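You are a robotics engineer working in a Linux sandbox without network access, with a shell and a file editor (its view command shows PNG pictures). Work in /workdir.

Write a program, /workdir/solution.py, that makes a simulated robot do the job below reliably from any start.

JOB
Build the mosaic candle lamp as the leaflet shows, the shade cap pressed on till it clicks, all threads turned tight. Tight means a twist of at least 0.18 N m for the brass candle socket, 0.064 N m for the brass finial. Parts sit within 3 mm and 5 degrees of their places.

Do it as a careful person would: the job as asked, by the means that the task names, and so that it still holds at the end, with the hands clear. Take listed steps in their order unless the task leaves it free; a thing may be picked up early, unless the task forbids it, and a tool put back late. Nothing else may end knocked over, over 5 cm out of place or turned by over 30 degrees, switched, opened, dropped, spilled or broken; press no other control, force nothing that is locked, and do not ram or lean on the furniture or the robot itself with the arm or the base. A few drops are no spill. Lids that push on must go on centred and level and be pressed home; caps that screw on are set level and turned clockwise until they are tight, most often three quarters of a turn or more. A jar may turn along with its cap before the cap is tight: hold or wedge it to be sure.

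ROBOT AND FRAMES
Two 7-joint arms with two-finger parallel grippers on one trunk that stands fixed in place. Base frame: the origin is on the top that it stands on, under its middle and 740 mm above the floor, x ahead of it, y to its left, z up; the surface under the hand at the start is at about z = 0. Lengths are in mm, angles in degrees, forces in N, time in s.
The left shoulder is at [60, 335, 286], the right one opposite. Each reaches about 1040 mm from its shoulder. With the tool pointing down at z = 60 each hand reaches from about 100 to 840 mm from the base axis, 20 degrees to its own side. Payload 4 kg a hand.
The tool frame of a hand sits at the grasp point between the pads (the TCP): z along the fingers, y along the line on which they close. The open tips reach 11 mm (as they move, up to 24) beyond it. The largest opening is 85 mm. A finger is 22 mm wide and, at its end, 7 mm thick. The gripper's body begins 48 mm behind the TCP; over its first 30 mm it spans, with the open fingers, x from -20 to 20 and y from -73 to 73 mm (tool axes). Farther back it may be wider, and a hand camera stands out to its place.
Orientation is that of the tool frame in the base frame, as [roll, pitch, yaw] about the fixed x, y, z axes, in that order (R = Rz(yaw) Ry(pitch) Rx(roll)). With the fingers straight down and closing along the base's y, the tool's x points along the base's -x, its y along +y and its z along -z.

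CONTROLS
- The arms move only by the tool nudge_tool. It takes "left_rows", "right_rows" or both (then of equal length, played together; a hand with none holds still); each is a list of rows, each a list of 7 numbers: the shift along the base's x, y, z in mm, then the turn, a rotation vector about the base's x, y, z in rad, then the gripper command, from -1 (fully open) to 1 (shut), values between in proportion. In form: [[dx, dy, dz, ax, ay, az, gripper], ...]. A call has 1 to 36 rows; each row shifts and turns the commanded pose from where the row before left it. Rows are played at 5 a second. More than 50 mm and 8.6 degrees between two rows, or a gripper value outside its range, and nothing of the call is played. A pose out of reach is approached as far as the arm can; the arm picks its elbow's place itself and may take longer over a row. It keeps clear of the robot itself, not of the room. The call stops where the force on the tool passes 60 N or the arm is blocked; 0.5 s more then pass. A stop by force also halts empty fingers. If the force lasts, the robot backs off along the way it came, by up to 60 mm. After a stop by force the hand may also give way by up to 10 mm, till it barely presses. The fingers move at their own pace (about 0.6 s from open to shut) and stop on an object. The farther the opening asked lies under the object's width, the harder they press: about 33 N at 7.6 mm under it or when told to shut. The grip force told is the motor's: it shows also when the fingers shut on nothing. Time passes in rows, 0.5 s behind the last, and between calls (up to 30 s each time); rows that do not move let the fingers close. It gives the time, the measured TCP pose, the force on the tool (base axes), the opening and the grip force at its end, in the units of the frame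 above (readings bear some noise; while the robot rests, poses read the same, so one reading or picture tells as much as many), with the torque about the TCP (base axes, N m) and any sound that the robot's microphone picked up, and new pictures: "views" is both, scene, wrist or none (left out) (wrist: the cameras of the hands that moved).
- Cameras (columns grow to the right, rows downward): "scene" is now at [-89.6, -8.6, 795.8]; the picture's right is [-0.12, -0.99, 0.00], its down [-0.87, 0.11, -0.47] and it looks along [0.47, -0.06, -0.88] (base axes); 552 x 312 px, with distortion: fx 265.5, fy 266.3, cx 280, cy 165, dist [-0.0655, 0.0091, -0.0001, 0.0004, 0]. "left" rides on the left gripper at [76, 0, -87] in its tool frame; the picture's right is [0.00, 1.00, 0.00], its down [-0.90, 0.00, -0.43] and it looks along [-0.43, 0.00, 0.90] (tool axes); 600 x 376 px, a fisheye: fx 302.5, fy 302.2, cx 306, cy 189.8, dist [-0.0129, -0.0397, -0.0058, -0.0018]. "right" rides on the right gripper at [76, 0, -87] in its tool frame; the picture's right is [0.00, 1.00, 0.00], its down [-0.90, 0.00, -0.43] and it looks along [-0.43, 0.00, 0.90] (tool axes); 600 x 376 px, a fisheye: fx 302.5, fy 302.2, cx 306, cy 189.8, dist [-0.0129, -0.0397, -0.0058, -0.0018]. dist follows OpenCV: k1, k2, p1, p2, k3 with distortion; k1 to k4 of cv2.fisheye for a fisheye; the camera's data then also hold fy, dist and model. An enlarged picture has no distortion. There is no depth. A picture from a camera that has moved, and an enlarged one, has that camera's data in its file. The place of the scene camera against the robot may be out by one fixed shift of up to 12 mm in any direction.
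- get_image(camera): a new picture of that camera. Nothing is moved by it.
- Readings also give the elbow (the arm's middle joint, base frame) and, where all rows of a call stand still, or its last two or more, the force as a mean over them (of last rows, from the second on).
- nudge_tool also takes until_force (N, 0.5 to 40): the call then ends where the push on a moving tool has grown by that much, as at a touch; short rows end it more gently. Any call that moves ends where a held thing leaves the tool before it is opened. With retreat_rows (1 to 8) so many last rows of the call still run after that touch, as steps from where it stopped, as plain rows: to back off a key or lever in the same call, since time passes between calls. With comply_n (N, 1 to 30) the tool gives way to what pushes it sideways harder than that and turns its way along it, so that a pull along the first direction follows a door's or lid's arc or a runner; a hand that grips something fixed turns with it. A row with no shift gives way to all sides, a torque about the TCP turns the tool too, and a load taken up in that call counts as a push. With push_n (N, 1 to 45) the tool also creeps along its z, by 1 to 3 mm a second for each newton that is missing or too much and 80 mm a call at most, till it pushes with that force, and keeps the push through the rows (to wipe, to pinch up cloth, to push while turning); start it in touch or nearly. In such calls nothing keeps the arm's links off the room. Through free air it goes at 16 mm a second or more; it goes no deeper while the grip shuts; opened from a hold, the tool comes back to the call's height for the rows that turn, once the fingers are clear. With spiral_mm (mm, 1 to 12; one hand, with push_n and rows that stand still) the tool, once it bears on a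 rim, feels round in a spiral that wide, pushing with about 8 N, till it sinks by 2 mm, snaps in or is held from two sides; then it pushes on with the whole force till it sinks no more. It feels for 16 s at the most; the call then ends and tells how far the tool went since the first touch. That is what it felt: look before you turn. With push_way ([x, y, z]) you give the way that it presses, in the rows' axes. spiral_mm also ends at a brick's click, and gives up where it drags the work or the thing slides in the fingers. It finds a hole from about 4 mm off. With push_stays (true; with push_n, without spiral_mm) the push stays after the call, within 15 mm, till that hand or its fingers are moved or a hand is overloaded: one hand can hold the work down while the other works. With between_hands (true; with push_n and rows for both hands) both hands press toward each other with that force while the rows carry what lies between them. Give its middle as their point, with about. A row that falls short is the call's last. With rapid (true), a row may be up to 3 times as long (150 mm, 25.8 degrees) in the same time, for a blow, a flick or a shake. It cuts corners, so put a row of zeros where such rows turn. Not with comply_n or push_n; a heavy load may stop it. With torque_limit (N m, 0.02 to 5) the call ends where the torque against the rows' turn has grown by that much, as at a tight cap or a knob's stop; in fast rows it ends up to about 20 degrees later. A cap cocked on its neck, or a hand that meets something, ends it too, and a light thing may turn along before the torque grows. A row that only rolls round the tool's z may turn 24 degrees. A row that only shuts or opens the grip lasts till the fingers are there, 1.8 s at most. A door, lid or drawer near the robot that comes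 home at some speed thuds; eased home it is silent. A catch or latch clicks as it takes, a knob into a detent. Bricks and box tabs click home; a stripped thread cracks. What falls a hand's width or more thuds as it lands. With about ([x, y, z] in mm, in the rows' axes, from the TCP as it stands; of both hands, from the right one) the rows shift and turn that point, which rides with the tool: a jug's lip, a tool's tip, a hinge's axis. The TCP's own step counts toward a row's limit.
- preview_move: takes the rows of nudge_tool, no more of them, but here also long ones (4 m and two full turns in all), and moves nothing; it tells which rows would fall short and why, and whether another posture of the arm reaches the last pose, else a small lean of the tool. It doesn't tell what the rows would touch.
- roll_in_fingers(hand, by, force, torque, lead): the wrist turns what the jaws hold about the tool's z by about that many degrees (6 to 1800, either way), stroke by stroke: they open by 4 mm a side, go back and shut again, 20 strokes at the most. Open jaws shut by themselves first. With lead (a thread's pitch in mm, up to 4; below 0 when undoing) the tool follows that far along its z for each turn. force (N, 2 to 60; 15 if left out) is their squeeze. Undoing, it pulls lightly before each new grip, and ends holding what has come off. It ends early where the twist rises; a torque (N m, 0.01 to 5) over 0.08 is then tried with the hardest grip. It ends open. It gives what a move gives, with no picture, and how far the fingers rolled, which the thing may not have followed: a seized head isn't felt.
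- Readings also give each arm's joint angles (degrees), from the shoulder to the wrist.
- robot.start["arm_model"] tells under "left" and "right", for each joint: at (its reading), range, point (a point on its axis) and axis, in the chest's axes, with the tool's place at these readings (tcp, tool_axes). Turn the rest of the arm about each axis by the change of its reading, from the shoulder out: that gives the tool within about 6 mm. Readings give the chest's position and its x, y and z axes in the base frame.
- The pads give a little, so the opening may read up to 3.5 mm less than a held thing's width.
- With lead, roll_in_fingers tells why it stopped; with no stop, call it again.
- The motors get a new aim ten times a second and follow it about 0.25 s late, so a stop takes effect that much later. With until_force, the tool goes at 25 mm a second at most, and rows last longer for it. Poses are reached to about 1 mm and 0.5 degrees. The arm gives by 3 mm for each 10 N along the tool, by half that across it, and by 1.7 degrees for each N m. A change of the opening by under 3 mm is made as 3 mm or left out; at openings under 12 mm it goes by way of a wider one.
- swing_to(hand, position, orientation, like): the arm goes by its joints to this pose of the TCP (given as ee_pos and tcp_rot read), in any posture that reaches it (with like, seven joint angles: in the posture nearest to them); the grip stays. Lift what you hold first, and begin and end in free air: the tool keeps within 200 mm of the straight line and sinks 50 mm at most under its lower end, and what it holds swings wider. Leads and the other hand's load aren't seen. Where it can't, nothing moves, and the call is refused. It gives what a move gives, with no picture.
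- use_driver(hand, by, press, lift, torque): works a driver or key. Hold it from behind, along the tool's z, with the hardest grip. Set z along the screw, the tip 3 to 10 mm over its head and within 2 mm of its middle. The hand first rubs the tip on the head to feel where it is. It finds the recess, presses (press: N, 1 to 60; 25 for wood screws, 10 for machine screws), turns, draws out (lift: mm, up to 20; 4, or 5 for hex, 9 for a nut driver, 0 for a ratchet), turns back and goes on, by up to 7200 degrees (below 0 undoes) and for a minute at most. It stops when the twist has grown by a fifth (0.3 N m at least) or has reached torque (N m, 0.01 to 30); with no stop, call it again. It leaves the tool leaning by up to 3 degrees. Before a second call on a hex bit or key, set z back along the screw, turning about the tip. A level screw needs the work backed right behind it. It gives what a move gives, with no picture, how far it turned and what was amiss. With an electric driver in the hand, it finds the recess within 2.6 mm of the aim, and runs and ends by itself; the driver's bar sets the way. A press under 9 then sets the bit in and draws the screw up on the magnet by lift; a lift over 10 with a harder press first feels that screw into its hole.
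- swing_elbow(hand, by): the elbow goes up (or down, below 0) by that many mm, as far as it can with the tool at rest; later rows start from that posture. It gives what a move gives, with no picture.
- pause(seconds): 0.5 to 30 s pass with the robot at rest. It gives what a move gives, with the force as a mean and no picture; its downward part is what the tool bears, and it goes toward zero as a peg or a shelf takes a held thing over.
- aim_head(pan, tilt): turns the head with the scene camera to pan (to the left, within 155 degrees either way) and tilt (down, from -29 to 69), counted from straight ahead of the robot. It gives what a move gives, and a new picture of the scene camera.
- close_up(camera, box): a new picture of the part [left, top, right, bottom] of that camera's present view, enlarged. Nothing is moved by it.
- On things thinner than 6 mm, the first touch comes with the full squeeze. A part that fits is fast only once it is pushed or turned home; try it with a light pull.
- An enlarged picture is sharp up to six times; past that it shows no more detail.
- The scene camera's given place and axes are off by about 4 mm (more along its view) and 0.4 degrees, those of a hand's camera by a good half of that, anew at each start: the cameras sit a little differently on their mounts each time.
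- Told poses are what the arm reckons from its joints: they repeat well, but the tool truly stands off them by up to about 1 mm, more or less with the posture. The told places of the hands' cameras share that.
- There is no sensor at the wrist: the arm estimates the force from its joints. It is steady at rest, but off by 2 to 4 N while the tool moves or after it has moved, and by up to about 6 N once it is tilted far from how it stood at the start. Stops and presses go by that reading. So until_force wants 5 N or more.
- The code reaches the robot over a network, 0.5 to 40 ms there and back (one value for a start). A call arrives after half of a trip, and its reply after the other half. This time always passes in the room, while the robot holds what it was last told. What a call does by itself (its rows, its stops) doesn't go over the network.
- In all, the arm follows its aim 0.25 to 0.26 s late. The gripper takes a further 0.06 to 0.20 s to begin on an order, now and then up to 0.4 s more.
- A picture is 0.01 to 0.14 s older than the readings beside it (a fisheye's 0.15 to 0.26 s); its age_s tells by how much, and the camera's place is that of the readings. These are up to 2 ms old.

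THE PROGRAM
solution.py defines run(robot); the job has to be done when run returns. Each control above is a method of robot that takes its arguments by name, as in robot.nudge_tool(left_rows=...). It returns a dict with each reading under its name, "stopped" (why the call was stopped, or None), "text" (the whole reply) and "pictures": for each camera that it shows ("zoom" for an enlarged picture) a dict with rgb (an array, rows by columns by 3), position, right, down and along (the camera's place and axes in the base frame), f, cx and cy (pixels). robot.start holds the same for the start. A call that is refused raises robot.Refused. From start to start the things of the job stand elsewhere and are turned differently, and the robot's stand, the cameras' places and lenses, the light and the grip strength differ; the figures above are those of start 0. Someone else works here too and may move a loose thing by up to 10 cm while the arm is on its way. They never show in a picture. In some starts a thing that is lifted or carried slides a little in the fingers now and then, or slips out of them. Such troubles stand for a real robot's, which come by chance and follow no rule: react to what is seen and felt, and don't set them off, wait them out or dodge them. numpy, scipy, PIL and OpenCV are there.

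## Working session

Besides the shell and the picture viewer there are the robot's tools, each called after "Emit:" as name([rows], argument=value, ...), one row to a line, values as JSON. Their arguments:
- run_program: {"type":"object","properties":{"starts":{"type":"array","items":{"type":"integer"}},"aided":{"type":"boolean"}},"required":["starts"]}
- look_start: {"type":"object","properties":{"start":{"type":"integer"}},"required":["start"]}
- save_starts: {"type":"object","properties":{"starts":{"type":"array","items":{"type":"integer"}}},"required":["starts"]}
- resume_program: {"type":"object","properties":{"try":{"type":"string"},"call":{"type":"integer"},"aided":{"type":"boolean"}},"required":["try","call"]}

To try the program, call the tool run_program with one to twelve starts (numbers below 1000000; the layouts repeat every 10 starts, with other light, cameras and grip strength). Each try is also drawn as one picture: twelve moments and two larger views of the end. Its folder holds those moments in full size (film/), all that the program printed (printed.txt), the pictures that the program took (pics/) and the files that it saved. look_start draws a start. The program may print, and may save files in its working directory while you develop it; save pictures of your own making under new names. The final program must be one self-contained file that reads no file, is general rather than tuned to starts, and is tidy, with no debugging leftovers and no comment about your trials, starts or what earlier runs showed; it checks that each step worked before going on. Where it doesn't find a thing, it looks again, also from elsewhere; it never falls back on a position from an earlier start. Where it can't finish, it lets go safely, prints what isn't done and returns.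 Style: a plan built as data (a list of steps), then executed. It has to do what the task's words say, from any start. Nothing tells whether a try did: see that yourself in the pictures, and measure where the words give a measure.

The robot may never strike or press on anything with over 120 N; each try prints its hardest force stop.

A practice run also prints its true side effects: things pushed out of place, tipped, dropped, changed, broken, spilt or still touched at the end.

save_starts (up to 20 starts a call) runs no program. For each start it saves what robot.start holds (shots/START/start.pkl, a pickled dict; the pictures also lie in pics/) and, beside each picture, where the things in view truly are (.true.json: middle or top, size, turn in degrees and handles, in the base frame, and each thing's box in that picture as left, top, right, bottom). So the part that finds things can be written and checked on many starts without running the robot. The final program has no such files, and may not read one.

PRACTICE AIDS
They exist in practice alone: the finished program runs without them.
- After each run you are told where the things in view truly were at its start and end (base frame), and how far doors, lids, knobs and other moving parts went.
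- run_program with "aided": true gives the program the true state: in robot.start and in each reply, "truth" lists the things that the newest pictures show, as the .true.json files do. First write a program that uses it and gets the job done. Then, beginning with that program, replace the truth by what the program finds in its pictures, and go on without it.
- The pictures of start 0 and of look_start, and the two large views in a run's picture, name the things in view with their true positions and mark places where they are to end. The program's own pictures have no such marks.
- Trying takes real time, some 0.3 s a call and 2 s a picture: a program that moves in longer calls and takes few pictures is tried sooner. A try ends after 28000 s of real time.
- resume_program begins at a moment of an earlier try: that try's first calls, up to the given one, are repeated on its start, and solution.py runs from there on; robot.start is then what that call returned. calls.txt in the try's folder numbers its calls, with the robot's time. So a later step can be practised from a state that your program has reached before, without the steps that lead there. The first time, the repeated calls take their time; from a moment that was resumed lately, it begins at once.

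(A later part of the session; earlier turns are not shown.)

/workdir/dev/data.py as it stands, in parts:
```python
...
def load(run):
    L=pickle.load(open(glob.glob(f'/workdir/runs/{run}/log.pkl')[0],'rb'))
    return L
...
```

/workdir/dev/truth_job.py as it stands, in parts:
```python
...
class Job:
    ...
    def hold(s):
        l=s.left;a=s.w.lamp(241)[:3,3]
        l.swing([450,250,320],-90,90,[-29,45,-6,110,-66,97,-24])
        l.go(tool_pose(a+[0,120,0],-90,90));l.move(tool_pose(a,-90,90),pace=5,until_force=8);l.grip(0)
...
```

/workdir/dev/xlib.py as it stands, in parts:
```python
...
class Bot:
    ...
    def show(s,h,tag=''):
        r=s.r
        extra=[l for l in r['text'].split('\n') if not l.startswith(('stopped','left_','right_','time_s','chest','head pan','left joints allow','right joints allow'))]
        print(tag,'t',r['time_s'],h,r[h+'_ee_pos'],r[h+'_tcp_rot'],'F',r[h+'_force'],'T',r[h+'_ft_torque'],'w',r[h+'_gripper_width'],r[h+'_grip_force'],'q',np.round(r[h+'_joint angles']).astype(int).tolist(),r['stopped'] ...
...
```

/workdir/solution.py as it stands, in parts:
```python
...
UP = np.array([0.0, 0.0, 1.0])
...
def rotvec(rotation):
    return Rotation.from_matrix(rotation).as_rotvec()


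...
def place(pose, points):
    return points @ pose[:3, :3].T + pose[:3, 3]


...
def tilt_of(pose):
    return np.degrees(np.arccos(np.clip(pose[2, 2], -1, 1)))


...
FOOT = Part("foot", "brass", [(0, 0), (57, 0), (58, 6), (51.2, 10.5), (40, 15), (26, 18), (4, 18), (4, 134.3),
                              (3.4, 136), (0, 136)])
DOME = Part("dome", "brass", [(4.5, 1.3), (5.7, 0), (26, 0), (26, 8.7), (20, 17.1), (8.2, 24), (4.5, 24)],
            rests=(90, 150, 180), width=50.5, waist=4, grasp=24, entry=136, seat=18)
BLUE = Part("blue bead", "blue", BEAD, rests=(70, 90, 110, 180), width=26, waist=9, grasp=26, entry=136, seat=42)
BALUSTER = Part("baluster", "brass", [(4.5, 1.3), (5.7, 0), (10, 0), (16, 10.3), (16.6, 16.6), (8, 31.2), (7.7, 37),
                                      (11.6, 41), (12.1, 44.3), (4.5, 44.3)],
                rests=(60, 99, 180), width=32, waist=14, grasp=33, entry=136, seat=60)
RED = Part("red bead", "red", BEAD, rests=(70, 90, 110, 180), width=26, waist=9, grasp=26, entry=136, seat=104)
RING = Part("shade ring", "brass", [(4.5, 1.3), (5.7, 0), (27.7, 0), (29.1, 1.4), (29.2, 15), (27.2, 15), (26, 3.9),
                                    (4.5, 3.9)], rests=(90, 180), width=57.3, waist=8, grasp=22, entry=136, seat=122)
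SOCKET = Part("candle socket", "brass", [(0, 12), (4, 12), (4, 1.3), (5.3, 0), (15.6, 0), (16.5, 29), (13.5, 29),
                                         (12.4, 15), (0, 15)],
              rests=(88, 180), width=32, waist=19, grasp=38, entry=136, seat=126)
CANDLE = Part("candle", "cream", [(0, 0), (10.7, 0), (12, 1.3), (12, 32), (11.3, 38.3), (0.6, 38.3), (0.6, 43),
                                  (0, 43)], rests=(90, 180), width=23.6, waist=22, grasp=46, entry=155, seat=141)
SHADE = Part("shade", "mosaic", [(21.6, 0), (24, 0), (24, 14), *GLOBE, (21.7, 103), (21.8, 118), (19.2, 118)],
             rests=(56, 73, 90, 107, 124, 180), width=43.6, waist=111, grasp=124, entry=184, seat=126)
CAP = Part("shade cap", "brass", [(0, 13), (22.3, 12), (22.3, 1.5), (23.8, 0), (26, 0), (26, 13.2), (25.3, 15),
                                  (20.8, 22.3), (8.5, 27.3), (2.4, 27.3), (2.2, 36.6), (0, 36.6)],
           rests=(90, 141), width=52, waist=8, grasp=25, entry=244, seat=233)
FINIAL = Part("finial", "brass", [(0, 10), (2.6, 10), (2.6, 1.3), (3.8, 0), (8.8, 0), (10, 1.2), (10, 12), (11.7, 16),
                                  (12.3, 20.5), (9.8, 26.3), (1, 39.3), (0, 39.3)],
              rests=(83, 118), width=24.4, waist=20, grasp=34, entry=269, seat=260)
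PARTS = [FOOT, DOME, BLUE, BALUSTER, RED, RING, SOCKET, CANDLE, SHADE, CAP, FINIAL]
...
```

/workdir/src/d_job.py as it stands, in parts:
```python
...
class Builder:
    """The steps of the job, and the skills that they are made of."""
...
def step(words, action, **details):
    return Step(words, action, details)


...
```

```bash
    def move(self, *stations, pace=40.0, **options):
        """Goes along straight lines through the stations. Returns why it was stopped, or None."""
        return self.follow(self.path([self.aim, *stations], pace)[1:] + [stations[-1]], **options)

    def go(self, *stations, pace=40.0):
        """A move through free air, which has to arrive."""
        stopped = self.move(*stations, pace=pace)
        if not stopped and not self.is_at(stations[-1], 2.5, 1.5):
            self.aim = self.pose
            stopped = self.move(stations[-1], pace=pace)
        if stopped or not self.is_at(stations[-1], 6, 4):
            raise Trouble(f"the {self.side} hand did not arrive: {stopped or 'it fell short'}")

    def approach(self, goal, pace):
        """Feels its way to the goal; a touch counts when a slow second try confirms it. Returns whether it arrived."""
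        while self.move(goal, pace=pace, until_force=7):
            start = self.pose[:3, 3]
            way, left = unit(goal[:3, 3] - start), np.linalg.norm(goal[:3, 3] - start)
            if left < 1.2:
                break
            touched = self.move(shifted(goal, -way * max(left - 5, 0)), pace=1, until_force=7)
            if touched and (self.pose[:3, 3] - start) @ way < 2.5:
                return False
        return True

    def roll(self, degrees, pitch=0.0, pace=12.0, **options):
        """Turns clockwise about the tool's axis, following a thread. Returns why it was stopped, or None."""
        centre, axis = self.aim[:3, 3], self.aim[:3, 2]
        return self.follow([shifted(turned(self.aim, spin(axis, angle), centre), axis * pitch * angle / 360)
                            for angle in np.linspace(0, degrees, int(abs(degrees) / pace) + 2)[1:]], **options)

    def grip(self, opening):
        self.opening = float(np.clip(opening, 0, FULL_OPENING))
        self.follow([self.aim])

    def close_on(self, part):
        self.grip(0)
        if abs(self.width - part.width) > 3.5:
            raise Trouble(f"the {self.side} hand shut to {self.width:.0f} mm, not on the {part.name}")

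    def swing(self, position, heading, lean, like):
        self.link.call("swing_to", hand=self.side, position=[float(v) for v in position],
                       orientation=[180.0, float(lean), float(heading % 360 - 180)], like=like)
        self.aim = self.pose
        if not self.is_at(tool_pose(position, heading, lean), 10, 5):
            raise Trouble(f"the {self.side} arm did not swing round")


# ------------------------------------------------------------------ the workplace

POSTS = [((0, 0), 48, 900), ((60, 335), 55, 380), ((60, -335), 55, 330)]    # the mast and the arms' bases


class World:
    """Where things were last seen, and how much room they leave."""

    CELL = 5
    CELLS = np.dstack([*np.mgrid[-300:1000:CELL, -900:600:CELL], np.zeros((260, 300))])

    def __init__(self):
        self.poses = {}
        self.marks = {}          # how well each part was recognised
        self.last_seen = {}
        self.lamp = []           # the foot and the parts that sit on it
        self.leaflet = None
        self.bare = np.zeros(self.CELLS.shape[:2], bool)      # where the bare table has been seen

    def note(self, part, pose, mark=1.0):
        self.poses[part], self.marks[part], self.last_seen[part] = pose, mark, place(pose, part.middle)

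    def forget(self, part):
        self.poses.pop(part, None)
        self.marks.pop(part, None)
        self.lamp = [other for other in self.lamp if other is not part]

    def add_to_lamp(self, part):
        self.note(part, at_height(self.poses[part.onto], part.seat + part.proud))
        self.lamp.append(part)

    def note_table(self, picture):
        steep = np.linalg.norm(self.CELLS - picture.eye, axis=-1) < 1.7 * picture.eye[2]
        self.bare |= steep & picture.shows(self.CELLS) & (picture.sample(picture.foreign, self.CELLS) < 0.5)

    def fit_leaflet(self, pictures):
        """Stands the leaflet wherever paper borders on the table, and keeps the pose that fits best."""
        paper = np.any([each.sample(each.paper, self.CELLS) * each.shows(self.CELLS) > 0.5 for each in pictures], 0)
        edge = self.CELLS[paper & ~self.bare & ndimage.binary_dilation(self.bare) & (self.CELLS[..., 0] > 0)]
        half, slope = LEAFLET_WIDTH / 2, LEAFLET_RAKE / LEAFLET_HEIGHT
        along = np.linspace(7 - half, half - 7, 7)
        pattern = np.array([(-z * slope, y, z, 1) for z in (6, 50, 110, 180) for y in along]
                           + [(-z * slope, y, z, -1) for z in (6, 50, 110, 180) for y in (-half - 7, half + 7)]
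                           + [(x, y, 0, -1) for x in (7, 40) for y in along])
        best = 0.3 * len(pictures) * (pattern[:, 3] > 0).sum()
        for yaw in range(0, 360 if len(edge) else 0, 2):
            points = edge[:, None] + pattern[:, :3] @ spin(UP, yaw).T
            scores = sum((each.sample(each.paper, points) * each.shows(points)) @ pattern[:, 3] for each in pictures)
            if scores.max() > best:
                best, self.leaflet = scores.max(), frame(edge[scores.argmax()], spin(UP, yaw))

    def open_places(self, part):
        """Places on the table, with the room that the part would have at each."""
        table = self.bare.copy()
        for other, pose in self.poses.items():
            table |= np.linalg.norm((self.CELLS - pose[:3, 3])[..., :2], axis=-1) < other.radius + other.height / 3
        inland = ndimage.distance_transform_edt(ndimage.binary_closing(table, iterations=3))[::6, ::6] * self.CELL
        points = self.CELLS[::6, ::6][inland > 60]
        return points, np.minimum(self.gaps(points + UP * 10, [part]), inland[inland > 60])

    def gaps(self, points, without=()):
        """How far each point is from the nearest thing."""
        gaps = [part.distance(local(pose, points)) for part, pose in self.poses.items() if part not in without]
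        gaps += [np.maximum(np.linalg.norm(points[:, :2] - foot, axis=1) - radius, points[:, 2] - top)
                 for foot, radius, top in POSTS]
        if self.leaflet is not None:
            x, y, z = local(self.leaflet, points).T
            face = (x * LEAFLET_HEIGHT + z * LEAFLET_RAKE) / np.hypot(LEAFLET_HEIGHT, LEAFLET_RAKE)
            gaps.append(np.max([face, -x - LEAFLET_DEPTH, abs(y) - LEAFLET_WIDTH / 2, z - LEAFLET_HEIGHT], axis=0))
        return np.min(gaps, axis=0)

    def clearance(self, spheres, without=()):
        return (self.gaps(spheres[:, :3], without) - spheres[:, 3]).min()

    def sight_gap(self, eye, point, without=()):
        """How near the line of sight comes to anything."""
        return self.gaps(np.linspace(point, eye, 120), without).min()


# ------------------------------------------------------------------ choosing poses and routes

SPARE = 20               # room kept on the way, and the opening beyond a part's width
LEANS = np.arange(-70, 56, 5)
CROSSROADS = np.array([430.0, -100.0, 0.0])


class Planner:
    """Chooses poses and routes for a hand that keep clear of everything."""

    def __init__(self, hand, world):
        self.hand, self.world = hand, world

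    def room(self, poses, opening, without=()):
        return self.world.clearance(self.hand.spheres(poses, opening), without)

    def shaft(self, tool, opening, without=()):
        """The room for coming straight down to a tool pose."""
        if not (self.hand.reaches(tool) and self.hand.reaches(shifted(tool, UP * 40))):
            return -np.inf
        return self.room([shifted(tool, UP * z) for z in range(0, 100, 12)], opening, without)

    def raised(self, pose, height):
        """The pose lifted towards that height, as far as the arm reaches."""
        steps = (at_height(pose, z) for z in np.arange(height, pose[2, 3], -10))
        return next((step for step in steps if self.hand.reaches(step)), pose)

    def route(self, start, end, opening):
        """Stations that lead from above `start` to above `end`: the lowest way with room to spare."""
        best = (-5, None)
        crossroads = tool_pose(CROSSROADS, self.hand.easy_heading(CROSSROADS))
        for direct, height in product((True, False), np.arange(min(start[2, 3], end[2, 3]), 480, 25)):
            stations = [self.raised(start, height), self.raised(end, height)]
            if not direct:
                stations.insert(1, at_height(crossroads, max(height, 300)))
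            poses = self.hand.path(stations, 12)
            if all(self.hand.reaches(pose) for pose in poses[3:-3]):
                spheres = self.hand.spheres(poses, opening)
                room = min(self.world.clearance(spheres), headroom(spheres))
                if room > SPARE:
                    return stations
                best = max(best, (room, stations), key=lambda entry: entry[0])
        if best[1] is None:
            raise Trouble("there is no free way for the hand")
        return best[1]

    def viewpoint(self, part, point, distance, unlike=None):
        """A tool pose that points at a part from about that distance, if possible with another heading."""
        easy, best = self.hand.easy_heading(point), (-np.inf, None)
        for farther, lean, roll in product((0, 70, 140), (0, -25, 20, -45), range(-120, 121, 30)):
            tool = tool_pose(point, easy + roll, lean)
            tool = shifted(tool, -(distance + farther) * tool[:3, 2])
            if self.hand.reaches(tool):
                score = (3 * min(self.room([tool], FULL_OPENING), SPARE + 5)
                         + min(self.world.sight_gap(place(tool, CAMERA), point, [part]), part.radius + 10)
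                         - 0.05 * farther - 0.2 * abs(lean) - 0.03 * abs(roll))
                if unlike is not None:
                    score += 20 * abs(np.sin(np.radians(easy + roll - unlike)))
                best = max(best, (score, tool), key=lambda entry: entry[0])
        if best[1] is None:
            raise Trouble(f"the {part.name} is out of reach")
        return best[1]

    def upright_grasp(self, part):
        """The tool pose that takes a standing part from straight above, or None if there is none."""
        pose, best = self.world.poses[part], (-np.inf, None)
        point = place(pose, UP * part.grasp)
        for roll in range(-130, 131, 10) if tilt_of(pose) < 6 else ():
            tool = tool_pose(point, self.hand.easy_heading(point) + roll)
            room = self.shaft(tool, part.width + SPARE, [part])
            if room > 2:
                best = max(best, (min(room, SPARE + 5) - 0.05 * abs(roll), tool), key=lambda entry: entry[0])
        return best[1]

    def slanted_grasps(self, part):
        """Tool poses that take a part by its waist, however it lies: (lean, tool)."""
        pose, closed, tip = self.world.poses[part], gripper_spheres(part.width), finger_reach(part.width)
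        waist, way = place(pose, UP * part.waist), np.degrees(np.arctan2(pose[1, 2], pose[0, 2]))
        for turn, lean, depth in product(range(0, 360, 180 if 10 < tilt_of(pose) < 170 else 20), LEANS, (11, 5)):
            tool = tool_pose(waist, way + turn, lean)
            tool = shifted(tool, (depth - tip) * tool[:3, 2])
            tool = shifted(tool, UP * max(3 - headroom(moved_spheres(tool, closed)), 0))
            across, _, deep = local(tool, waist)
            touching = part.distance(local(pose, place(tool, closed[:, :3]))) - closed[:, 3]
            if abs(across) < 8 and deep < tip - 3 and touching.min() > -2 and abs(self.hand.roll_of(tool)) < 150:
                yield lean, tool

    def landing(self, part, hold, lean, places):
        """A tool pose with that lean that sets a held part down on one of the places, or None."""
        for spot, roll in product(places, (90, -90, 60, -60, 120, -120)):
            rotation = (tool_pose(spot, self.hand.easy_heading(spot) + roll, lean) @ hold)[:3, :3]
            tool = part.on_table(rotation, spot) @ np.linalg.inv(hold)
            fall = max(3 - headroom(moved_spheres(tool, gripper_spheres(part.width))), 0)
            if fall > 14:
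                return None
            if self.shaft(shifted(tool, UP * fall), part.width + SPARE, [part]) > 8:
                return shifted(tool, UP * fall)
        return None

    def places_for(self, part, point):
        """Roomy places at a handy distance from the arm, near that point but not on it; the best first."""
        places, room = self.world.open_places(part)
        out = np.linalg.norm((places - self.hand.shoulder)[:, :2], axis=1)
        way = np.linalg.norm((places - point)[:, :2], axis=1)
        score = np.minimum(room, 130) - 0.5 * np.maximum(abs(out - 490) - 70, 0) - 0.05 * way - 100 * (way < 35)
        return places[np.argsort(-score)][np.sort(-score) < -part.radius][:25]

    def regrasps(self, part):
        """Pairs of tool poses, to take a part and to set it down again, the most useful first.

        Best is to stand it up. One that is upside down is laid on its side first, and one that
        can't be turned where it lies is moved to a better place.
        """
        pose, options = self.world.poses[part], []
        for lean, tool in self.slanted_grasps(part):
            room = self.shaft(tool, part.width + SPARE)
            hold = np.linalg.inv(tool) @ pose
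            for new_lean in LEANS if room > 2 else ():
                tilt = tilt_of(tool_pose(CROSSROADS, 0, new_lean) @ hold)
                effort = ((lean + 10) ** 2 + (new_lean + 10) ** 2) / 200 - min(room, 10)
                if tilt < max(part.footing - 15, 5):
                    options.append((effort + 50 * tilt / part.footing, tool, hold, new_lean))
                elif tilt_of(pose) > 115 and 75 < tilt < 92:
                    options.append((effort + 200, tool, hold, new_lean))
                elif new_lean == lean:
                    options.append((effort + 400, tool, hold, new_lean))
        places = self.places_for(part, pose[:3, 3])
        for _, tool, hold, lean in sorted(options, key=lambda option: option[0]):
            landing = self.landing(part, hold, lean, places)
            if landing is not None:
                yield tool, landing
EOF
cat > src/d_job.py <<'EOF'


# ------------------------------------------------------------------ looking

SURE, LIKELY = 0.7, 0.45      # likeness of a part on the table
SEEN = 0.45                   # share of a part's outline that has to lie on edges


class Eyes:
    """The camera of a hand. It keeps the world up to date."""

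    def __init__(self, link, hand, world):
        self.link, self.hand, self.world = link, hand, world
        self.mount, self.table = np.eye(4), None
        self.lens, self.lens_tool = Picture(link.readings["pictures"][hand.side]), hand.pose
        self.bias = np.eye(4)      # what the fit gets wrong about the part in the fingers

    def wide(self):
        self.link.settle()
        reply = self.link.call("get_image", camera=self.hand.side)
        picture = Picture(reply["pictures"][self.hand.side], self.mount, self.table)
        self.table = picture.table
        return picture

    def zoom(self, point, radius):
        self.link.settle()
        point = place(self.lens_tool, local(self.hand.pose, point))
        half = np.clip(radius / self.lens.grain(point), 50, self.lens.size[1] / 2)
        centre = np.clip(self.lens.project(point), half, self.lens.size - half)
        reply = self.link.call("close_up", camera=self.hand.side, box=[int(v) for v in (*centre - half, *centre + half)])
        return Picture(reply["pictures"]["zoom"], self.mount, self.table)

    def zoom_on(self, part, pose):
        return self.zoom(place(pose, UP * part.height / 2), np.hypot(part.radius, part.height / 2) + 16)

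    def loose(self, colour):
        return [part for part in PARTS if part.colour == colour and part not in (*self.world.lamp, self.hand.load)]

    def identify(self, wanted, pictures, point, thorough):
        """Which part lies at a point: (likeness, part, pose). Only the wanted ones are tried as fallen."""
        found = recognise(self.loose(wanted[0].colour), pictures, point, fallen=False)
        if thorough or found[0] < SURE or found[1] not in wanted:
            found = max(found, recognise(wanted, pictures, point, fallen=True), key=lambda entry: entry[0])
        return found

    def look_over(self):
        """Forgets the parts that are gone from their places, and examines what else lies on the table."""
        picture, world = self.wide(), self.world
        world.note_table(picture)
        for part, pose in list(world.poses.items()):
            inside = place(pose, (part.spheres[:, :3] + part.middle) / 2)
            if part not in world.lamp and picture.shows(inside).all():
                if picture.sample(picture.foreign, inside).mean() < 0.2:
                    world.forget(part)
        for point, radius, colour in picture.patches():
            wanted = [part for part in self.loose(colour) if world.marks.get(part, 0) < SURE
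                      and 0.4 * part.radius < radius < part.radius + part.height / 3 + 8]
            if wanted and world.sight_gap(picture.eye, point) > 6:
                mark, part, pose = self.identify(wanted, [self.zoom(point, 1.4 * radius + 25)], point, thorough=False)
                if mark > world.marks.get(part, LIKELY):
                    world.note(part, pose, mark)
        return picture

    def examine(self, part, pictures):
        """Settles from close-ups what lies where the part is believed to be. Returns whether it is that part."""
        point = place(self.world.poses[part], part.middle)
        mark, seen, pose = self.identify([part], pictures, point, thorough=True)
        self.world.forget(part)
        if mark > LIKELY + 0.1:
            self.world.note(seen, pose, mark)
        return part in self.world.poses

    def hiders(self, part):
        lamp = [(other, self.world.poses[other]) for other in self.world.lamp if other is not part]
        return lamp + [(self.hand.load, self.hand.load_pose)] * (self.hand.load is not None)

    def sight_lamp(self, part):
        """Measures the foot anew, and with it that part of the lamp. Returns the part's pose."""
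        poses = self.world.poses
        guess, hiders = poses[FOOT], self.hiders(FOOT)
        mark, foot = fit_near(FOOT, guess, self.zoom(guess[:3, 3], 80), grid(9, 1), UPRIGHT, hiders)
        if mark < SEEN:
            guess = scan_table(FOOT, guess, self.wide(), 110, 3, hiders)[1]
            hiders = [(other, pose if other is self.hand.load else shifted(pose, (guess - poses[FOOT])[:3, 3]))
                      for other, pose in hiders]
            mark, foot = fit_near(FOOT, guess, self.zoom(guess[:3, 3], 80), grid(9, 1), UPRIGHT, hiders)
        if mark < SEEN:
            raise Trouble("the foot is not to be seen")
        shift = (foot - poses[FOOT])[:3, 3]
        poses.update({other: shifted(poses[other], shift) for other in self.world.lamp})
        if part is not FOOT:
            guess = frame([*poses[part][:2, 3], part.seat])
            mark, pose = fit_near(part, guess, self.zoom_on(part, guess), grid(4, 0.8), UPRIGHT, self.hiders(part))
            poses[part] = pose if mark > SEEN else poses[part]
        return poses[part]

    def sight_fitted(self, part):
        """Seeks a part along the lamp's axis, from its seat upward. Returns its pose, or None."""
        axis = self.sight_lamp(part.onto)
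        guess, way = frame([*axis[:2, 3], part.seat]), part.entry - part.seat
        picture = self.zoom(place(guess, UP * (part.height + way) / 2), (part.height + way) / 2 + part.radius)
        shifts = (UP * np.arange(-2, way + 2, 0.8)[:, None, None] + grid(part.play, 1)).reshape(-1, 3)
        slack = np.array([part.play, part.play, 5, 0.015, 0.015, 1e-6])
        mark, pose = fit_near(part, guess, picture, shifts, slack, self.hiders(part))
        return pose if mark > SEEN else None

    def fit_load(self, part, picture):
        across, closing, along = self.hand.pose[:3, :3].T
        slack = np.r_[2 * abs(across) + 2 * abs(along) + 0.7, 0.01 * abs(closing) + 0.002]
        return fit_near(part, self.hand.load_pose, picture, grid(9, 0.8, across, along), slack)

    def sight_grip(self, part):
        """Measures how the fingers have taken a part that still stands."""
        guess = self.world.poses[part]
        picture = self.zoom_on(part, guess)
        mark, pose = fit_near(part, guess, picture, grid(6, 0.8), UPRIGHT)
        if mark < SEEN:
            raise Trouble(f"the {part.name} does not stand between the fingers")
        self.hand.hold = np.linalg.inv(self.hand.pose) @ pose
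        self.bias = np.linalg.inv(self.fit_load(part, picture)[1]) @ pose

    def sight_load(self):
        """Measures the part in the fingers anew, for it may have slid. Returns its pose."""
        part = self.hand.load
        mark, pose = self.fit_load(part, self.zoom_on(part, self.hand.load_pose))
        if mark < SEEN:
            raise Trouble(f"the {part.name} has shifted too far in the fingers")
        self.hand.hold = np.linalg.inv(self.hand.pose) @ pose @ self.bias
        return self.hand.load_pose


# ------------------------------------------------------------------ building

LOOKOUTS = [(577, -212), (323, 43), (450, -90), (680, -380), (400, 200), (200, 120), (260, -130), (480, -480)]
LOOKOUT_HEIGHT, LOOKOUT_LEAN = 360, -20          # so leaned, the camera looks straight down
LEFT_REST = ([400, 480, 400], 90, 0, [-20, 20, -20, 85, 10, 80, 70])
LEFT_LEVEL = ([450, 250, 340], -90, 90, [-29, 45, -6, 110, -66, 97, -24])
RIGHT_READY = ([*LOOKOUTS[0], LOOKOUT_HEIGHT], -152, LOOKOUT_LEAN, [0, 25, -25, 80, 12, 80, 10])
LOWEST_ON_ROD = FOOT.height - 42                 # any lower, and the rod would meet the gripper's body
WOBBLES = [(0, 0), (0, 0), (1.2, 0), (-1.2, 0), (0, 1.2), (0, -1.2)]
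TRIES = 6


class Builder:
    """The steps of the job, and the skills that they are made of."""

    def __init__(self, robot):
        self.link, self.world = Link(robot), World()
        self.hand, self.helper = Hand(self.link, "right"), Hand(self.link, "left")
        self.planner, self.eyes = Planner(self.hand, self.world), Eyes(self.link, self.hand, self.world)

    # ---- getting about

    def travel(self, end, opening=None, land=True):
        """Goes up, across and down to a pose. The fingers change their opening once they are up."""
        hand = self.hand
        first, *stations = self.planner.route(hand.aim, end, max(hand.width, opening or 0))
        pace = 20 if hand.load else 40
        if opening is not None and abs(opening - hand.opening) > 1:
            if not hand.is_at(first, 3, 2):
                hand.go(first, pace=pace)
            hand.opening = min(opening, FULL_OPENING)
        hand.go(first, *stations, *[end] * land, pace=pace)

    def carry_to_lamp(self):
        """Takes the load low over the table to beside the lamp, and there up and over it."""
        hand, axis = self.hand, self.world.poses[FOOT][:3, 3]
        hover = tool_pose(axis + UP * (hand.load.entry + 10 + hand.hold[2, 3]), hand.easy_heading(axis))
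        back = unit((hand.aim - hover)[:3, 3] * [1, 1, 0])
        for gap in (110, 150, 190):
            beside = at_height(shifted(hover, gap * back), hand.aim[2, 3])
            column = [at_height(beside, z) for z in np.linspace(beside[2, 3] + 25, hover[2, 3] + 20, 12)]
            if apart(hand.aim, hover) > gap + 20 and self.planner.room(column, hand.width) > SPARE:
                self.travel(beside, land=False)
                break
        self.travel(hover)

    def look_out_from(self, spot):
        point = np.r_[spot, LOOKOUT_HEIGHT]
        self.travel(tool_pose(point, self.hand.easy_heading(point), LOOKOUT_LEAN), FULL_OPENING)
        return self.eyes.look_over()

    # ---- finding and taking parts

    def search(self, part):
        """Looks for a part round the place where it was last, then from all the lookouts."""
        point = self.world.last_seen.get(part)
        heading = None
        for distance in () if point is None else (180, 300):
            self.travel(self.planner.viewpoint(part, point * [1, 1, 0], distance, heading), FULL_OPENING)
            self.eyes.look_over()
            heading = self.hand.heading(self.hand.aim)
            if part in self.world.poses:
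                return
        for spot in LOOKOUTS:
            self.look_out_from(spot)
            if part in self.world.poses:
                return
        raise Trouble(f"the {part.name} is nowhere to be seen")

    def look_at(self, part, unlike=None):
        point = place(self.world.poses[part], part.middle)
        self.travel(self.planner.viewpoint(part, point, 100 + part.height / 2, unlike), FULL_OPENING)

    def locate(self, part):
        """Finds out from close by how a part lies now; a fallen one is seen from two sides."""
        poses, eyes = self.world.poses, self.eyes
        for _ in range(4):
            if part not in poses:
                self.search(part)
            believed = poses[part]
            self.look_at(part)
            eyes.look_over()
            if part not in poses or apart(poses[part], believed) > 40:
                continue
            pictures = [eyes.zoom_on(part, poses[part])]
            if not eyes.examine(part, pictures):
                continue
            if tilt_of(poses[part]) < 6:
                return
            self.look_at(part, unlike=self.hand.heading(self.hand.aim))
            if eyes.examine(part, [eyes.zoom_on(part, poses[part]), *pictures]):
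                return
        raise Trouble(f"the {part.name} could not be made out")

    def take(self, part, tool):
        """Comes down on a part and shuts the fingers on it."""
        self.travel(shifted(tool, UP * 40), part.width + SPARE)
        if not self.hand.approach(tool, pace=5):
            raise Trouble(f"the fingers met something on their way to the {part.name}")
        self.hand.close_on(part)
        self.hand.hold = np.linalg.inv(self.hand.pose) @ self.world.poses[part]

    def lift(self, part):
        self.hand.load = part
        self.world.forget(part)

    def let_go(self):
        part, self.hand.load = self.hand.load, None
        self.hand.grip(part.width + SPARE - 4)

    def set_down(self, landing):
        part = self.hand.load
        self.travel(shifted(landing, UP * 30))
        self.hand.approach(landing, pace=3)
        pose = self.hand.load_pose
        self.let_go()
        rotation = np.eye(3) if tilt_of(pose) < part.footing else pose[:3, :3]
        self.world.note(part, part.on_table(rotation, place(pose, part.middle)), LIKELY)

    def rearrange(self, part):
        """Turns or moves a part that can't be taken upright as it lies."""
        hand, route = self.hand, self.planner.route
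        for _, (tool, landing) in zip(range(30), self.planner.regrasps(part)):
            above, opening = shifted(tool, UP * 40), part.width + SPARE
            if hand.could_pass([*route(hand.aim, above, opening), tool, *route(above, landing, opening), landing]):
                self.take(part, tool)
                self.lift(part)
                return self.set_down(landing)
        raise Trouble(f"the hand can't get at the {part.name}")

    def fetch(self, part):
        """Takes a part upright: from the table, or from the lamp if it got stuck there."""
        for _ in range(7):
            pose = self.world.poses.get(part)
            if pose is None or apart(pose, self.world.poses[FOOT]) > 10:
                self.locate(part)
            tool = self.planner.upright_grasp(part)
            if tool is not None:
                self.take(part, tool)
                self.eyes.sight_grip(part)
                return self.lift(part)
            self.rearrange(part)
        raise Trouble(f"the {part.name} would not stand up")

    # ---- working at the lamp

    def line_up(self, target):
        """Brings the middle of the load's base to a point."""
        hand = self.hand
        for _ in range(3):
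            miss = target - hand.load_pose[:3, 3]
            if np.linalg.norm(miss * [1, 1, 0.3]) < 0.35:
                return
            hand.move(shifted(hand.aim, miss), pace=10)

    def sink(self, height, pace):
        """Feels the load's base down to a height. Returns whether the hand got as low as it may."""
        goal = shifted(self.hand.aim, UP * (height - self.hand.load_pose[2, 3]))
        return self.hand.approach(at_height(goal, max(goal[2, 3], LOWEST_ON_ROD)), pace)

    def lower_onto_lamp(self):
        """Lowers the load onto its place. Where it catches, it is lifted and aimed anew."""
        hand, part = self.hand, self.hand.load
        rest = part.seat + part.proud
        for wobble in WOBBLES:
            self.carry_to_lamp()
            axis = self.eyes.sight_lamp(part.onto)
            self.eyes.sight_load()
            self.line_up(np.r_[axis[:2, 3] + wobble, part.entry + 5])
            self.sink(max(part.entry - 8, rest - 3), pace=2)
            height = self.eyes.sight_load()[2, 3]
            if height < rest + 1.5:
                return
            if height < part.entry - 5 and (self.sink(rest - 3, pace=4) or hand.load_pose[2, 3] < rest + 2.5):
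                return
        raise Trouble(f"the {part.name} would not go on")

    def inspect(self, part):
        """Looks for a part on the lamp, if need be from three sides. Returns how far it sits above its seat."""
        for roll in (0, 80, -80):
            axis = self.world.poses[FOOT][:3, 3]
            view = tool_pose(axis + UP * (part.entry + part.height + 25), self.hand.easy_heading(axis) + roll)
            self.travel(shifted(view, 55 * view[:3, 0]), FULL_OPENING)
            pose = self.eyes.sight_fitted(part)
            if pose is not None:
                self.world.note(part, pose)
                return pose[2, 3] - part.seat
        self.world.forget(part)
        raise Trouble(f"the {part.name} is not on the lamp")

    def stroke(self, part, height, torque):
        """Grips a threaded part and turns it as far as the wrist goes. Returns the angle, and whether it is tight."""
        hand = self.hand
        if hand.load is None:
            point = np.r_[self.world.poses[part][:2, 3], height + part.grasp]
            start = tool_pose(point, hand.easy_heading(point) + ROLL_RANGE)
            if apart(hand.aim, start) > 5:
                self.travel(shifted(start, UP * 45), part.width + 14)
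            else:
                hand.roll(hand.roll_of(hand.aim) - ROLL_RANGE)
            if not hand.approach(start, pace=5):
                raise Trouble(f"the fingers met something on their way to the {part.name}")
            hand.close_on(part)
        hand.aim = shifted(hand.aim, -UP)
        first, tight = hand.roll_of(hand.pose), False
        for _ in range(4):
            if not hand.roll(hand.roll_of(hand.aim) + ROLL_RANGE, part.pitch, torque_limit=torque):
                break
            if hand.roll_of(hand.aim) + ROLL_RANGE < 20:
                break
            tight = bool(hand.roll(24, part.pitch, pace=2, torque_limit=torque))
            if tight:
                break
        angle, hand.load = first - hand.roll_of(hand.pose), None
        hand.grip(part.width + 14)
        return angle, tight

    def steady(self, part):
        """The left hand comes in level and holds a part of the lamp."""
        helper, tool = self.helper, tool_pose(place(self.world.poses[part], UP * part.waist), *LEFT_LEVEL[1:3])
        helper.swing(*LEFT_LEVEL)
        helper.go(shifted(tool, -100 * tool[:3, 2]))
        if not helper.approach(tool, pace=5):
            raise Trouble(f"the left hand met something on its way to the {part.name}")
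        helper.close_on(part)

    def withdraw_helper(self):
        helper = self.helper
        helper.aim = helper.pose
        if FOOT in self.world.poses and apart(helper.aim, self.world.poses[FOOT]) < 150:
            helper.grip(FULL_OPENING)
            helper.go(shifted(helper.aim, -100 * helper.aim[:3, 2]), tool_pose(*LEFT_LEVEL[:3]), pace=25)

    # ---- the steps

    def unfold(self):
        for hand in (self.helper, self.hand):
            hand.go(at_height(hand.aim, 380))
        self.helper.swing(*LEFT_REST)
        self.hand.swing(*RIGHT_READY)

    def survey(self):
        self.world.fit_leaflet([self.look_out_from(spot) for spot in LOOKOUTS[:2]])
        for part in PARTS:
            if part not in self.world.poses:
                self.search(part)

    def measure_foot(self):
        """Pictures from all round the foot tell where it stands and how the camera sits on its mount."""
        if FOOT not in self.world.poses:
            self.search(FOOT)
        point, pictures = self.world.poses[FOOT][:3, 3], []
        for roll, height in ((100, 260), (0, 190), (-100, 260)):
            self.travel(tool_pose(point + UP * height, self.hand.easy_heading(point) + roll))
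            pictures.append(self.eyes.zoom(point, 75))
        mount, foot = calibrate(pictures, frame(point))
        self.world.forget(FOOT)
        if min(agreement(FOOT, foot, picture)[0].mean() for picture in pictures) < SEEN:
            raise Trouble("the pictures of the foot do not agree")
        self.eyes.mount = mount
        self.world.note(FOOT, foot)
        self.world.lamp.append(FOOT)

    def put_on(self, part):
        """Sets a part on the lamp; a threaded one gets its first turn."""
        if part not in self.world.lamp:
            self.fetch(part)
            self.hand.heard = ""
            self.lower_onto_lamp()
            if part.pitch:
                self.stroke(part, None, torque=0.3)
            else:
                self.let_go()
            self.world.add_to_lamp(part)
        height = self.inspect(part)
        if height > part.proud + 3:
            self.world.lamp.remove(part)
            raise Trouble(f"the {part.name} sits {height:.0f} mm above its seat")

    def tighten(self, part, torque, steadied=None):
        """Turns a part until it stops firmly, or slips in the fingers for over a turn on its seat."""
        if part not in self.world.lamp:
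            self.put_on(part)
        if steadied:
            self.steady(steadied)
        height = self.inspect(part)
        for _ in range(3):
            seated, turns, tight = height < 1.5, height / part.pitch, False
            while turns > -1.5 and not tight:
                angle, tight = self.stroke(part, part.seat + max(turns, 0) * part.pitch, torque)
                turns -= max(angle, 90) / 360
            height = self.inspect(part)
            if height < 1.5 and (tight or seated):
                return self.withdraw_helper()
        raise Trouble(f"the {part.name} stays {height:.1f} mm above its seat")

    def press_home(self, part, force):
        """Presses a cap with both fingertips, either side of its stud, until it clicks."""
        hand, opening = self.hand, 14
        if part not in self.world.lamp:
            self.put_on(part)
        if "snap" not in hand.heard:
            top = max(height for radius, height in part.section if radius > opening / 2)
            point = place(self.world.poses[part], UP * (top + finger_reach(opening)))
            tool = tool_pose(point, hand.easy_heading(point))
            self.travel(shifted(tool, UP * 20), opening)
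            hand.go(shifted(tool, UP * 3))
            hand.move(shifted(tool, -UP * 14), pace=1, until_force=force)
            hand.go(shifted(tool, UP * 20))
        if self.inspect(part) > 2.5 or "snap" not in hand.heard:
            raise Trouble(f"the {part.name} did not click")

    def stand_clear(self):
        self.withdraw_helper()
        point = np.r_[LOOKOUTS[0], 420]
        self.travel(tool_pose(point, self.hand.easy_heading(point), LOOKOUT_LEAN), FULL_OPENING)

    def check_lamp(self):
        for part in (SHADE, CAP, FINIAL):
            if abs(self.inspect(part)) > 3 or apart(self.world.poses[part], self.world.poses[FOOT]) > 3.5:
                raise Trouble(f"the {part.name} is not in its place")

    # ---- trouble

    def empty_hands(self):
        """After trouble: takes note of a lost part, sets a held one down, and opens the fingers."""
        hand, part, world = self.hand, self.hand.load, self.world
        hand.aim = hand.pose
        if part and hand.width < part.width - 8:
            hand.load, world.last_seen[part] = None, place(hand.load_pose, part.middle)
            if apart(hand.load_pose, world.poses[FOOT]) < 10:
                world.add_to_lamp(part)
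        elif part:
            places = self.planner.places_for(part, hand.aim[:3, 3])
            landings = (self.planner.landing(part, hand.hold, lean, places) for lean in sorted(
                LEANS, key=lambda lean: tilt_of(tool_pose(CROSSROADS, 0, lean) @ hand.hold)))
            self.set_down(next(landing for landing in landings if landing is not None))
        hand.grip(max(hand.width + 14, hand.opening) if hand.opening == 0 else hand.opening)
        self.withdraw_helper()

    def carry_out(self, step):
        """Tries a step until it has worked. Returns whether it has."""
        for attempt in range(TRIES):
            try:
                if attempt:
                    self.empty_hands()
                step.action(self, **step.details)
                return True
            except Trouble as trouble:
                print(f"While trying to {step.words}: {trouble}.")
        return False


@dataclass
class Step:
    words: str
    action: Callable
    details: dict


def step(words, action, **details):
    return Step(words, action, details)


PLAN = [
    step("unfold the arms", Builder.unfold),
    step("find the parts", Builder.survey),
    step("measure the foot", Builder.measure_foot),
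    step("slide the dome onto the rod", Builder.put_on, part=DOME),
    step("slide the blue bead onto the rod", Builder.put_on, part=BLUE),
    step("slide the baluster onto the rod", Builder.put_on, part=BALUSTER),
    step("slide the red bead onto the rod", Builder.put_on, part=RED),
    step("slide the shade ring onto the rod", Builder.put_on, part=RING),
    step("start the candle socket on the rod", Builder.put_on, part=SOCKET),
    step("turn the candle socket tight", Builder.tighten, part=SOCKET, torque=0.28),
    step("stand the candle in its socket", Builder.put_on, part=CANDLE),
    step("set the shade in its ring", Builder.put_on, part=SHADE),
    step("set the cap on the shade", Builder.put_on, part=CAP),
    step("press the cap until it clicks", Builder.press_home, part=CAP, force=25),
    step("start the finial on the cap", Builder.put_on, part=FINIAL),
    step("turn the finial tight", Builder.tighten, part=FINIAL, torque=0.2, steadied=CAP),
    step("check the lamp", Builder.check_lamp),
    step("take the hands clear", Builder.stand_clear),
]


def run(robot):
    builder = Builder(robot)
    for number, each in enumerate(PLAN):
        if not builder.carry_out(each):
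            builder.carry_out(step("let go", Builder.empty_hands))
            builder.carry_out(PLAN[-1])
            print("Not done:", "; ".join(rest.words for rest in PLAN[number:]))
            return
    print("The lamp is built.")
EOF
```

```text
(no output)
```

```bash
cd /workdir; cat > dev/spy.py <<'EOF'


# ================= dev wrapper
import pickle,time,builtins,sys,traceback,os
LOGF=open('trace.txt','w')
def tr(*a): builtins.print(*a,file=LOGF,flush=True)
def print(*a): builtins.print(*a);tr('##',*a)
np.set_printoptions(suppress=True,precision=1,linewidth=200)
NAMES={'brass lamp foot':FOOT,'brass dome':DOME,'blue bead':BLUE,'brass baluster':BALUSTER,'red bead':RED,'brass shade ring':RING,'brass candle socket':SOCKET,'short lamp candle':CANDLE,'mosaic lamp shade':SHADE,'brass shade cap':CAP,'brass finial':FINIAL}
BYN={p.name:p for p in PARTS}
TM={};T={};LOG=[];G={'n':0}
class Spy:
    def __init__(s,robot):
        s.robot=robot;s.start=dict(robot.start);s.Refused=robot.Refused;s.take(s.start)
    def take(s,r):
        for t in r.get('truth') or []:
            if 'tilt' not in t: continue
            old=T.get(t['name']);T[t['name']]=t
            if old and (np.abs(np.subtract(old['centre'],t['centre'])).max()>1.5 or abs(old['tilt']-t['tilt'])>2): tr('CHANGE',t['name'],old['centre'],'->',t['centre'],'tilt',t['tilt'])
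    def __getattr__(s,n):
        f=getattr(s.robot,n)
        def g(**k):
            who='<'.join(fr.name for fr in traceback.extract_stack()[::-1][2:9] if fr.name not in('w','follow','move','go','carry_out','call','settle','zoom','zoom_on','run','<module>','<listcomp>','<genexpr>','_run_code'))[:60]
            G['n']+=1;t0=time.time()
            try: r=f(**k)
            except s.Refused as e: tr('REFUSED',n,e);raise
            e=TM.setdefault(n,[0,0]);e[0]+=1;e[1]=round(e[1]+time.time()-t0,1)
            if n in('get_image','close_up'):
                s.take(r);p=r['pictures']['zoom' if n=='close_up' else k['camera']];q=dict(p);q['rgb']=cv2.imencode('.png',p['rgb'])[1];b=G['b']
                LOG.append(dict(tag=who,n=G['n'],pic=q,tool=b.hand.pose,width=b.hand.width,truth=dict(T),mount=b.eyes.mount,table=b.eyes.table,step=G.get('step'),hold=b.hand.hold,load=b.hand.load and b.hand.load.name,poses={p.name:v for p,v in b.world.poses.items()},lamp=[p.name for p in b.world.lamp]))
                tr('  #%d pic%d'%(G['n'],len(LOG)-1),n,who)
            elif n=='preview_move': tr('  #%d preview'%G['n'],r['text'][:200])
            elif n!='pause':
                h='left' if 'left_rows' in k or k.get('hand')=='left' else 'right'
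                tr('  #%d'%G['n'],r['time_s'],h[0],len(k.get(h+'_rows',[])),r[h+'_ee_pos'],np.round(r[h+'_tcp_rot']).astype(int).tolist(),'F',r[h+'_force'],'Tz',r[h+'_ft_torque'][2],'w',r[h+'_gripper_width'],int(r[h+'_grip_force']),'q',np.round(r[h+'_joint angles']).astype(int).tolist(),who[:40],(r['stopped'] or '').replace('(%s hand)'%h,'').split(';')[0][11:70],r.get('heard') or '')
            return r
        return g
def err(part,pose):
    t=[T.get(n) for n,p in NAMES.items() if p is part][0]
    if t is None or pose is None: return ''
    return 'err %s tilt %.1f/%d'%(place(pose,UP*part.height/2)-np.r_[t['centre'][:2],np.mean(t['foot_top_z'])],tilt_of(pose),t['tilt'])
def watch(name,show,owner=None):
    f=getattr(owner,name) if owner else globals()[name]
    def w(*a,**k):
        t0=time.process_time();r=f(*a,**k);e=TM.setdefault('cpu '+name,[0,0]);e[0]+=1;e[1]=round(e[1]+time.process_time()-t0,2)
        if show: tr('   >',name,show(r,*a,**k))
        return r
    setattr(owner,name,w) if owner else globals().__setitem__(name,w)
watch('fit_near',lambda r,part,*a,**k:'%s mark %.2f %s %s'%(part.name,r[0],r[1][:3,3],err(part,r[1])))
watch('recognise',lambda r,parts,pics,point,fallen:'%s of %d at %s: %s %.2f %s %s'%('fallen' if fallen else 'upright',len(parts),point[:2],r[1].name,r[0],r[2][:3,3],err(r[1],r[2])))
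watch('calibrate',lambda r,*a:'%s %s %s'%(r[0][:3,3],np.degrees(rotvec(r[0][:3,:3]))*10,err(FOOT,r[1])))
watch('sight_load',lambda r,s:'%s hold %s %s'%(r[:3,3],s.hand.hold[:3,3],err(s.hand.load,r)),Eyes)
watch('stroke',lambda r,*a,**k:'%.0f %s'%r,Builder)
watch('inspect',lambda r,s,part:'%s %.1f'%(part.name,r),Builder)
watch('route',None,Planner);watch('viewpoint',None,Planner)
watch('fit_leaflet',lambda r,s,p:'%s %s'%(None if s.leaflet is None else place(s.leaflet,np.array([-96.5,0,0])),T.get('leaflet',{}).get('centre')),World)
def dump(b):
    w=b.world;nm=lambda d:{p.name:v for p,v in d.items()}
    return dict(poses=nm(w.poses),marks=nm(w.marks),last=nm(w.last_seen),lamp=[p.name for p in w.lamp],leaflet=w.leaflet,bare=w.bare.copy(),mount=b.eyes.mount,table=b.eyes.table,heard=b.hand.heard,opening=b.hand.opening,lens=G['lens'],lens_tool=b.eyes.lens_tool,n=G['n'],T=dict(T))
def restore(b,d):
    w=b.world;nm=lambda d:{BYN[p]:v for p,v in d.items()}
    w.poses,w.marks,w.last_seen,w.lamp,w.leaflet,w.bare=nm(d['poses']),nm(d['marks']),nm(d['last']),[BYN[p] for p in d['lamp']],d['leaflet'],d['bare']
    b.eyes.mount,b.eyes.table,b.hand.heard,b.hand.opening,b.eyes.lens_tool=d['mount'],d['table'],d['heard'],d['opening'],d['lens_tool'];T.update(d['T'])
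_init,_carry,_run=Builder.__init__,Builder.carry_out,run
STATES={}
def init(b,robot):
    d=None
    if RESUME:
        d=pickle.load(open('/workdir/runs/%s/states.pkl'%RESUME[0],'rb'))[RESUME[1]];robot.start['pictures']={'right':d['lens']};G['n']=d['n']
    G['lens']=robot.start['pictures']['right'];_init(b,robot);G['b']=b
    if d: restore(b,d)
def carry(b,step):
    G['step']=step.words;STATES[step.words]=dump(b);tr('=== STEP',step.words,'after call',G['n'])
    r=_carry(b,step);t=[T.get(n) for n,p in NAMES.items() if p is step.details.get('part')]
    if t and t[0]: tr('=== TRUE',t[0]['name'],t[0]['centre'],t[0]['foot_top_z'],'tilt',t[0]['tilt'],'yaw',t[0]['yaw'],'foot',T['brass lamp foot']['centre'],T['brass lamp foot']['yaw'])
    return r
Builder.__init__,Builder.carry_out=init,carry
RESUME=None
def run(robot):
    if RESUME: del PLAN[:[s.words for s in PLAN].index(RESUME[1])]
    try: _run(Spy(robot))
    except Exception: tr(traceback.format_exc());builtins.print(traceback.format_exc()[-600:])
    finally: tr(TM,'cpu',time.process_time());pickle.dump(LOG,open('log.pkl','wb'));pickle.dump(STATES,open('states.pkl','wb'))
EOF
cat > mk.sh <<'EOF'
#!/bin/bash
# usage: mk.sh [final | extra dev files...]
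cd /workdir
if [ "$1" = final ]; then cat src/?_*.py > solution.py; else cat src/?_*.py dev/spy.py "$@" > solution.py; fi
python -m py_compile solution.py && wc -l solution.py
EOF
chmod +x mk.sh; ./mk.sh; python -m pyflakes solution.py 2>/dev/null | head; rm -rf runs/*/pics; df -h /workdir | tail -1
```

```text
1559 solution.py
/dev/vda        252G  2.3G   79G   3% /
```

Emit:
run_program(starts=[0], aided=true)

```text
start 0: the program ran to its end; ended at 719 s after 450 calls; force stops 0; side effects: none; picture: runs/022_start0/film.png
truly, at the start (base frame, mm): brass lamp foot middle [443.0, -140.0, 68.0], turned 146.0 degrees; brass dome middle [670.0, -230.0, 12.0], turned 109.0 degrees; blue bead middle [315.0, 72.0, 9.0], turned 103.0 degrees; brass baluster middle [544.0, -317.0, 22.0], turned 120.0 degrees; red bead middle [591.0, -65.0, 9.0], turned 107.0 degrees; brass shade ring middle [252.0, -23.0, 8.0], turned 169.0 degrees; short lamp candle middle [480.0, -271.0, 19.0], turned 161.0 degrees; mosaic lamp shade middle [136.0, 51.0, 59.0], turned 145.0 degrees; brass candle socket middle [235.0, 103.0, 15.0], turned -77.0 degrees; brass shade cap middle [612.0, -389.0, 18.0], turned -74.0 degrees; brass finial middle [338.0, -93.0, 20.0], turned -16.0 degrees; leaflet middle [368.0, -370.0, 133.0], turned 132.0 degrees
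truly, at the end (base frame, mm): brass lamp foot middle [435.0, -141.0, 68.0], turned 101.0 degrees; brass dome middle [435.0, -141.0, 30.0], turned 79.0 degrees; blue bead middle [435.0, -141.0, 51.0], turned 33.0 degrees; brass baluster middle [435.0, -140.0, 82.0], turned 106.0 degrees; red bead middle [435.0, -140.0, 113.0], turned 63.0 degrees; brass shade ring middle [435.0, -140.0, 129.0], turned 62.0 degrees; short lamp candle middle [435.0, -140.0, 160.0], turned -170.0 degrees; mosaic lamp shade middle [435.0, -140.0, 185.0], turned 93.0 degrees; brass candle socket middle [435.0, -141.0, 140.0], turned -148.0 degrees; brass shade cap middle [435.0, -140.0, 251.0], turned -48.0 degrees; brass finial middle [435.0, -140.0, 280.0], turned -82.0 degrees; leaflet middle [368.0, -370.0, 133.0], turned 132.0 degrees
truly, parts that move: pide box lid flap turns from 90 (shut) to 0 (open) degrees: 0 at the start, 0 to 0 on the way, 0 at the end
While trying to set the cap on the shade: the shade cap slipped out of the fingers.
The lamp is built.
```

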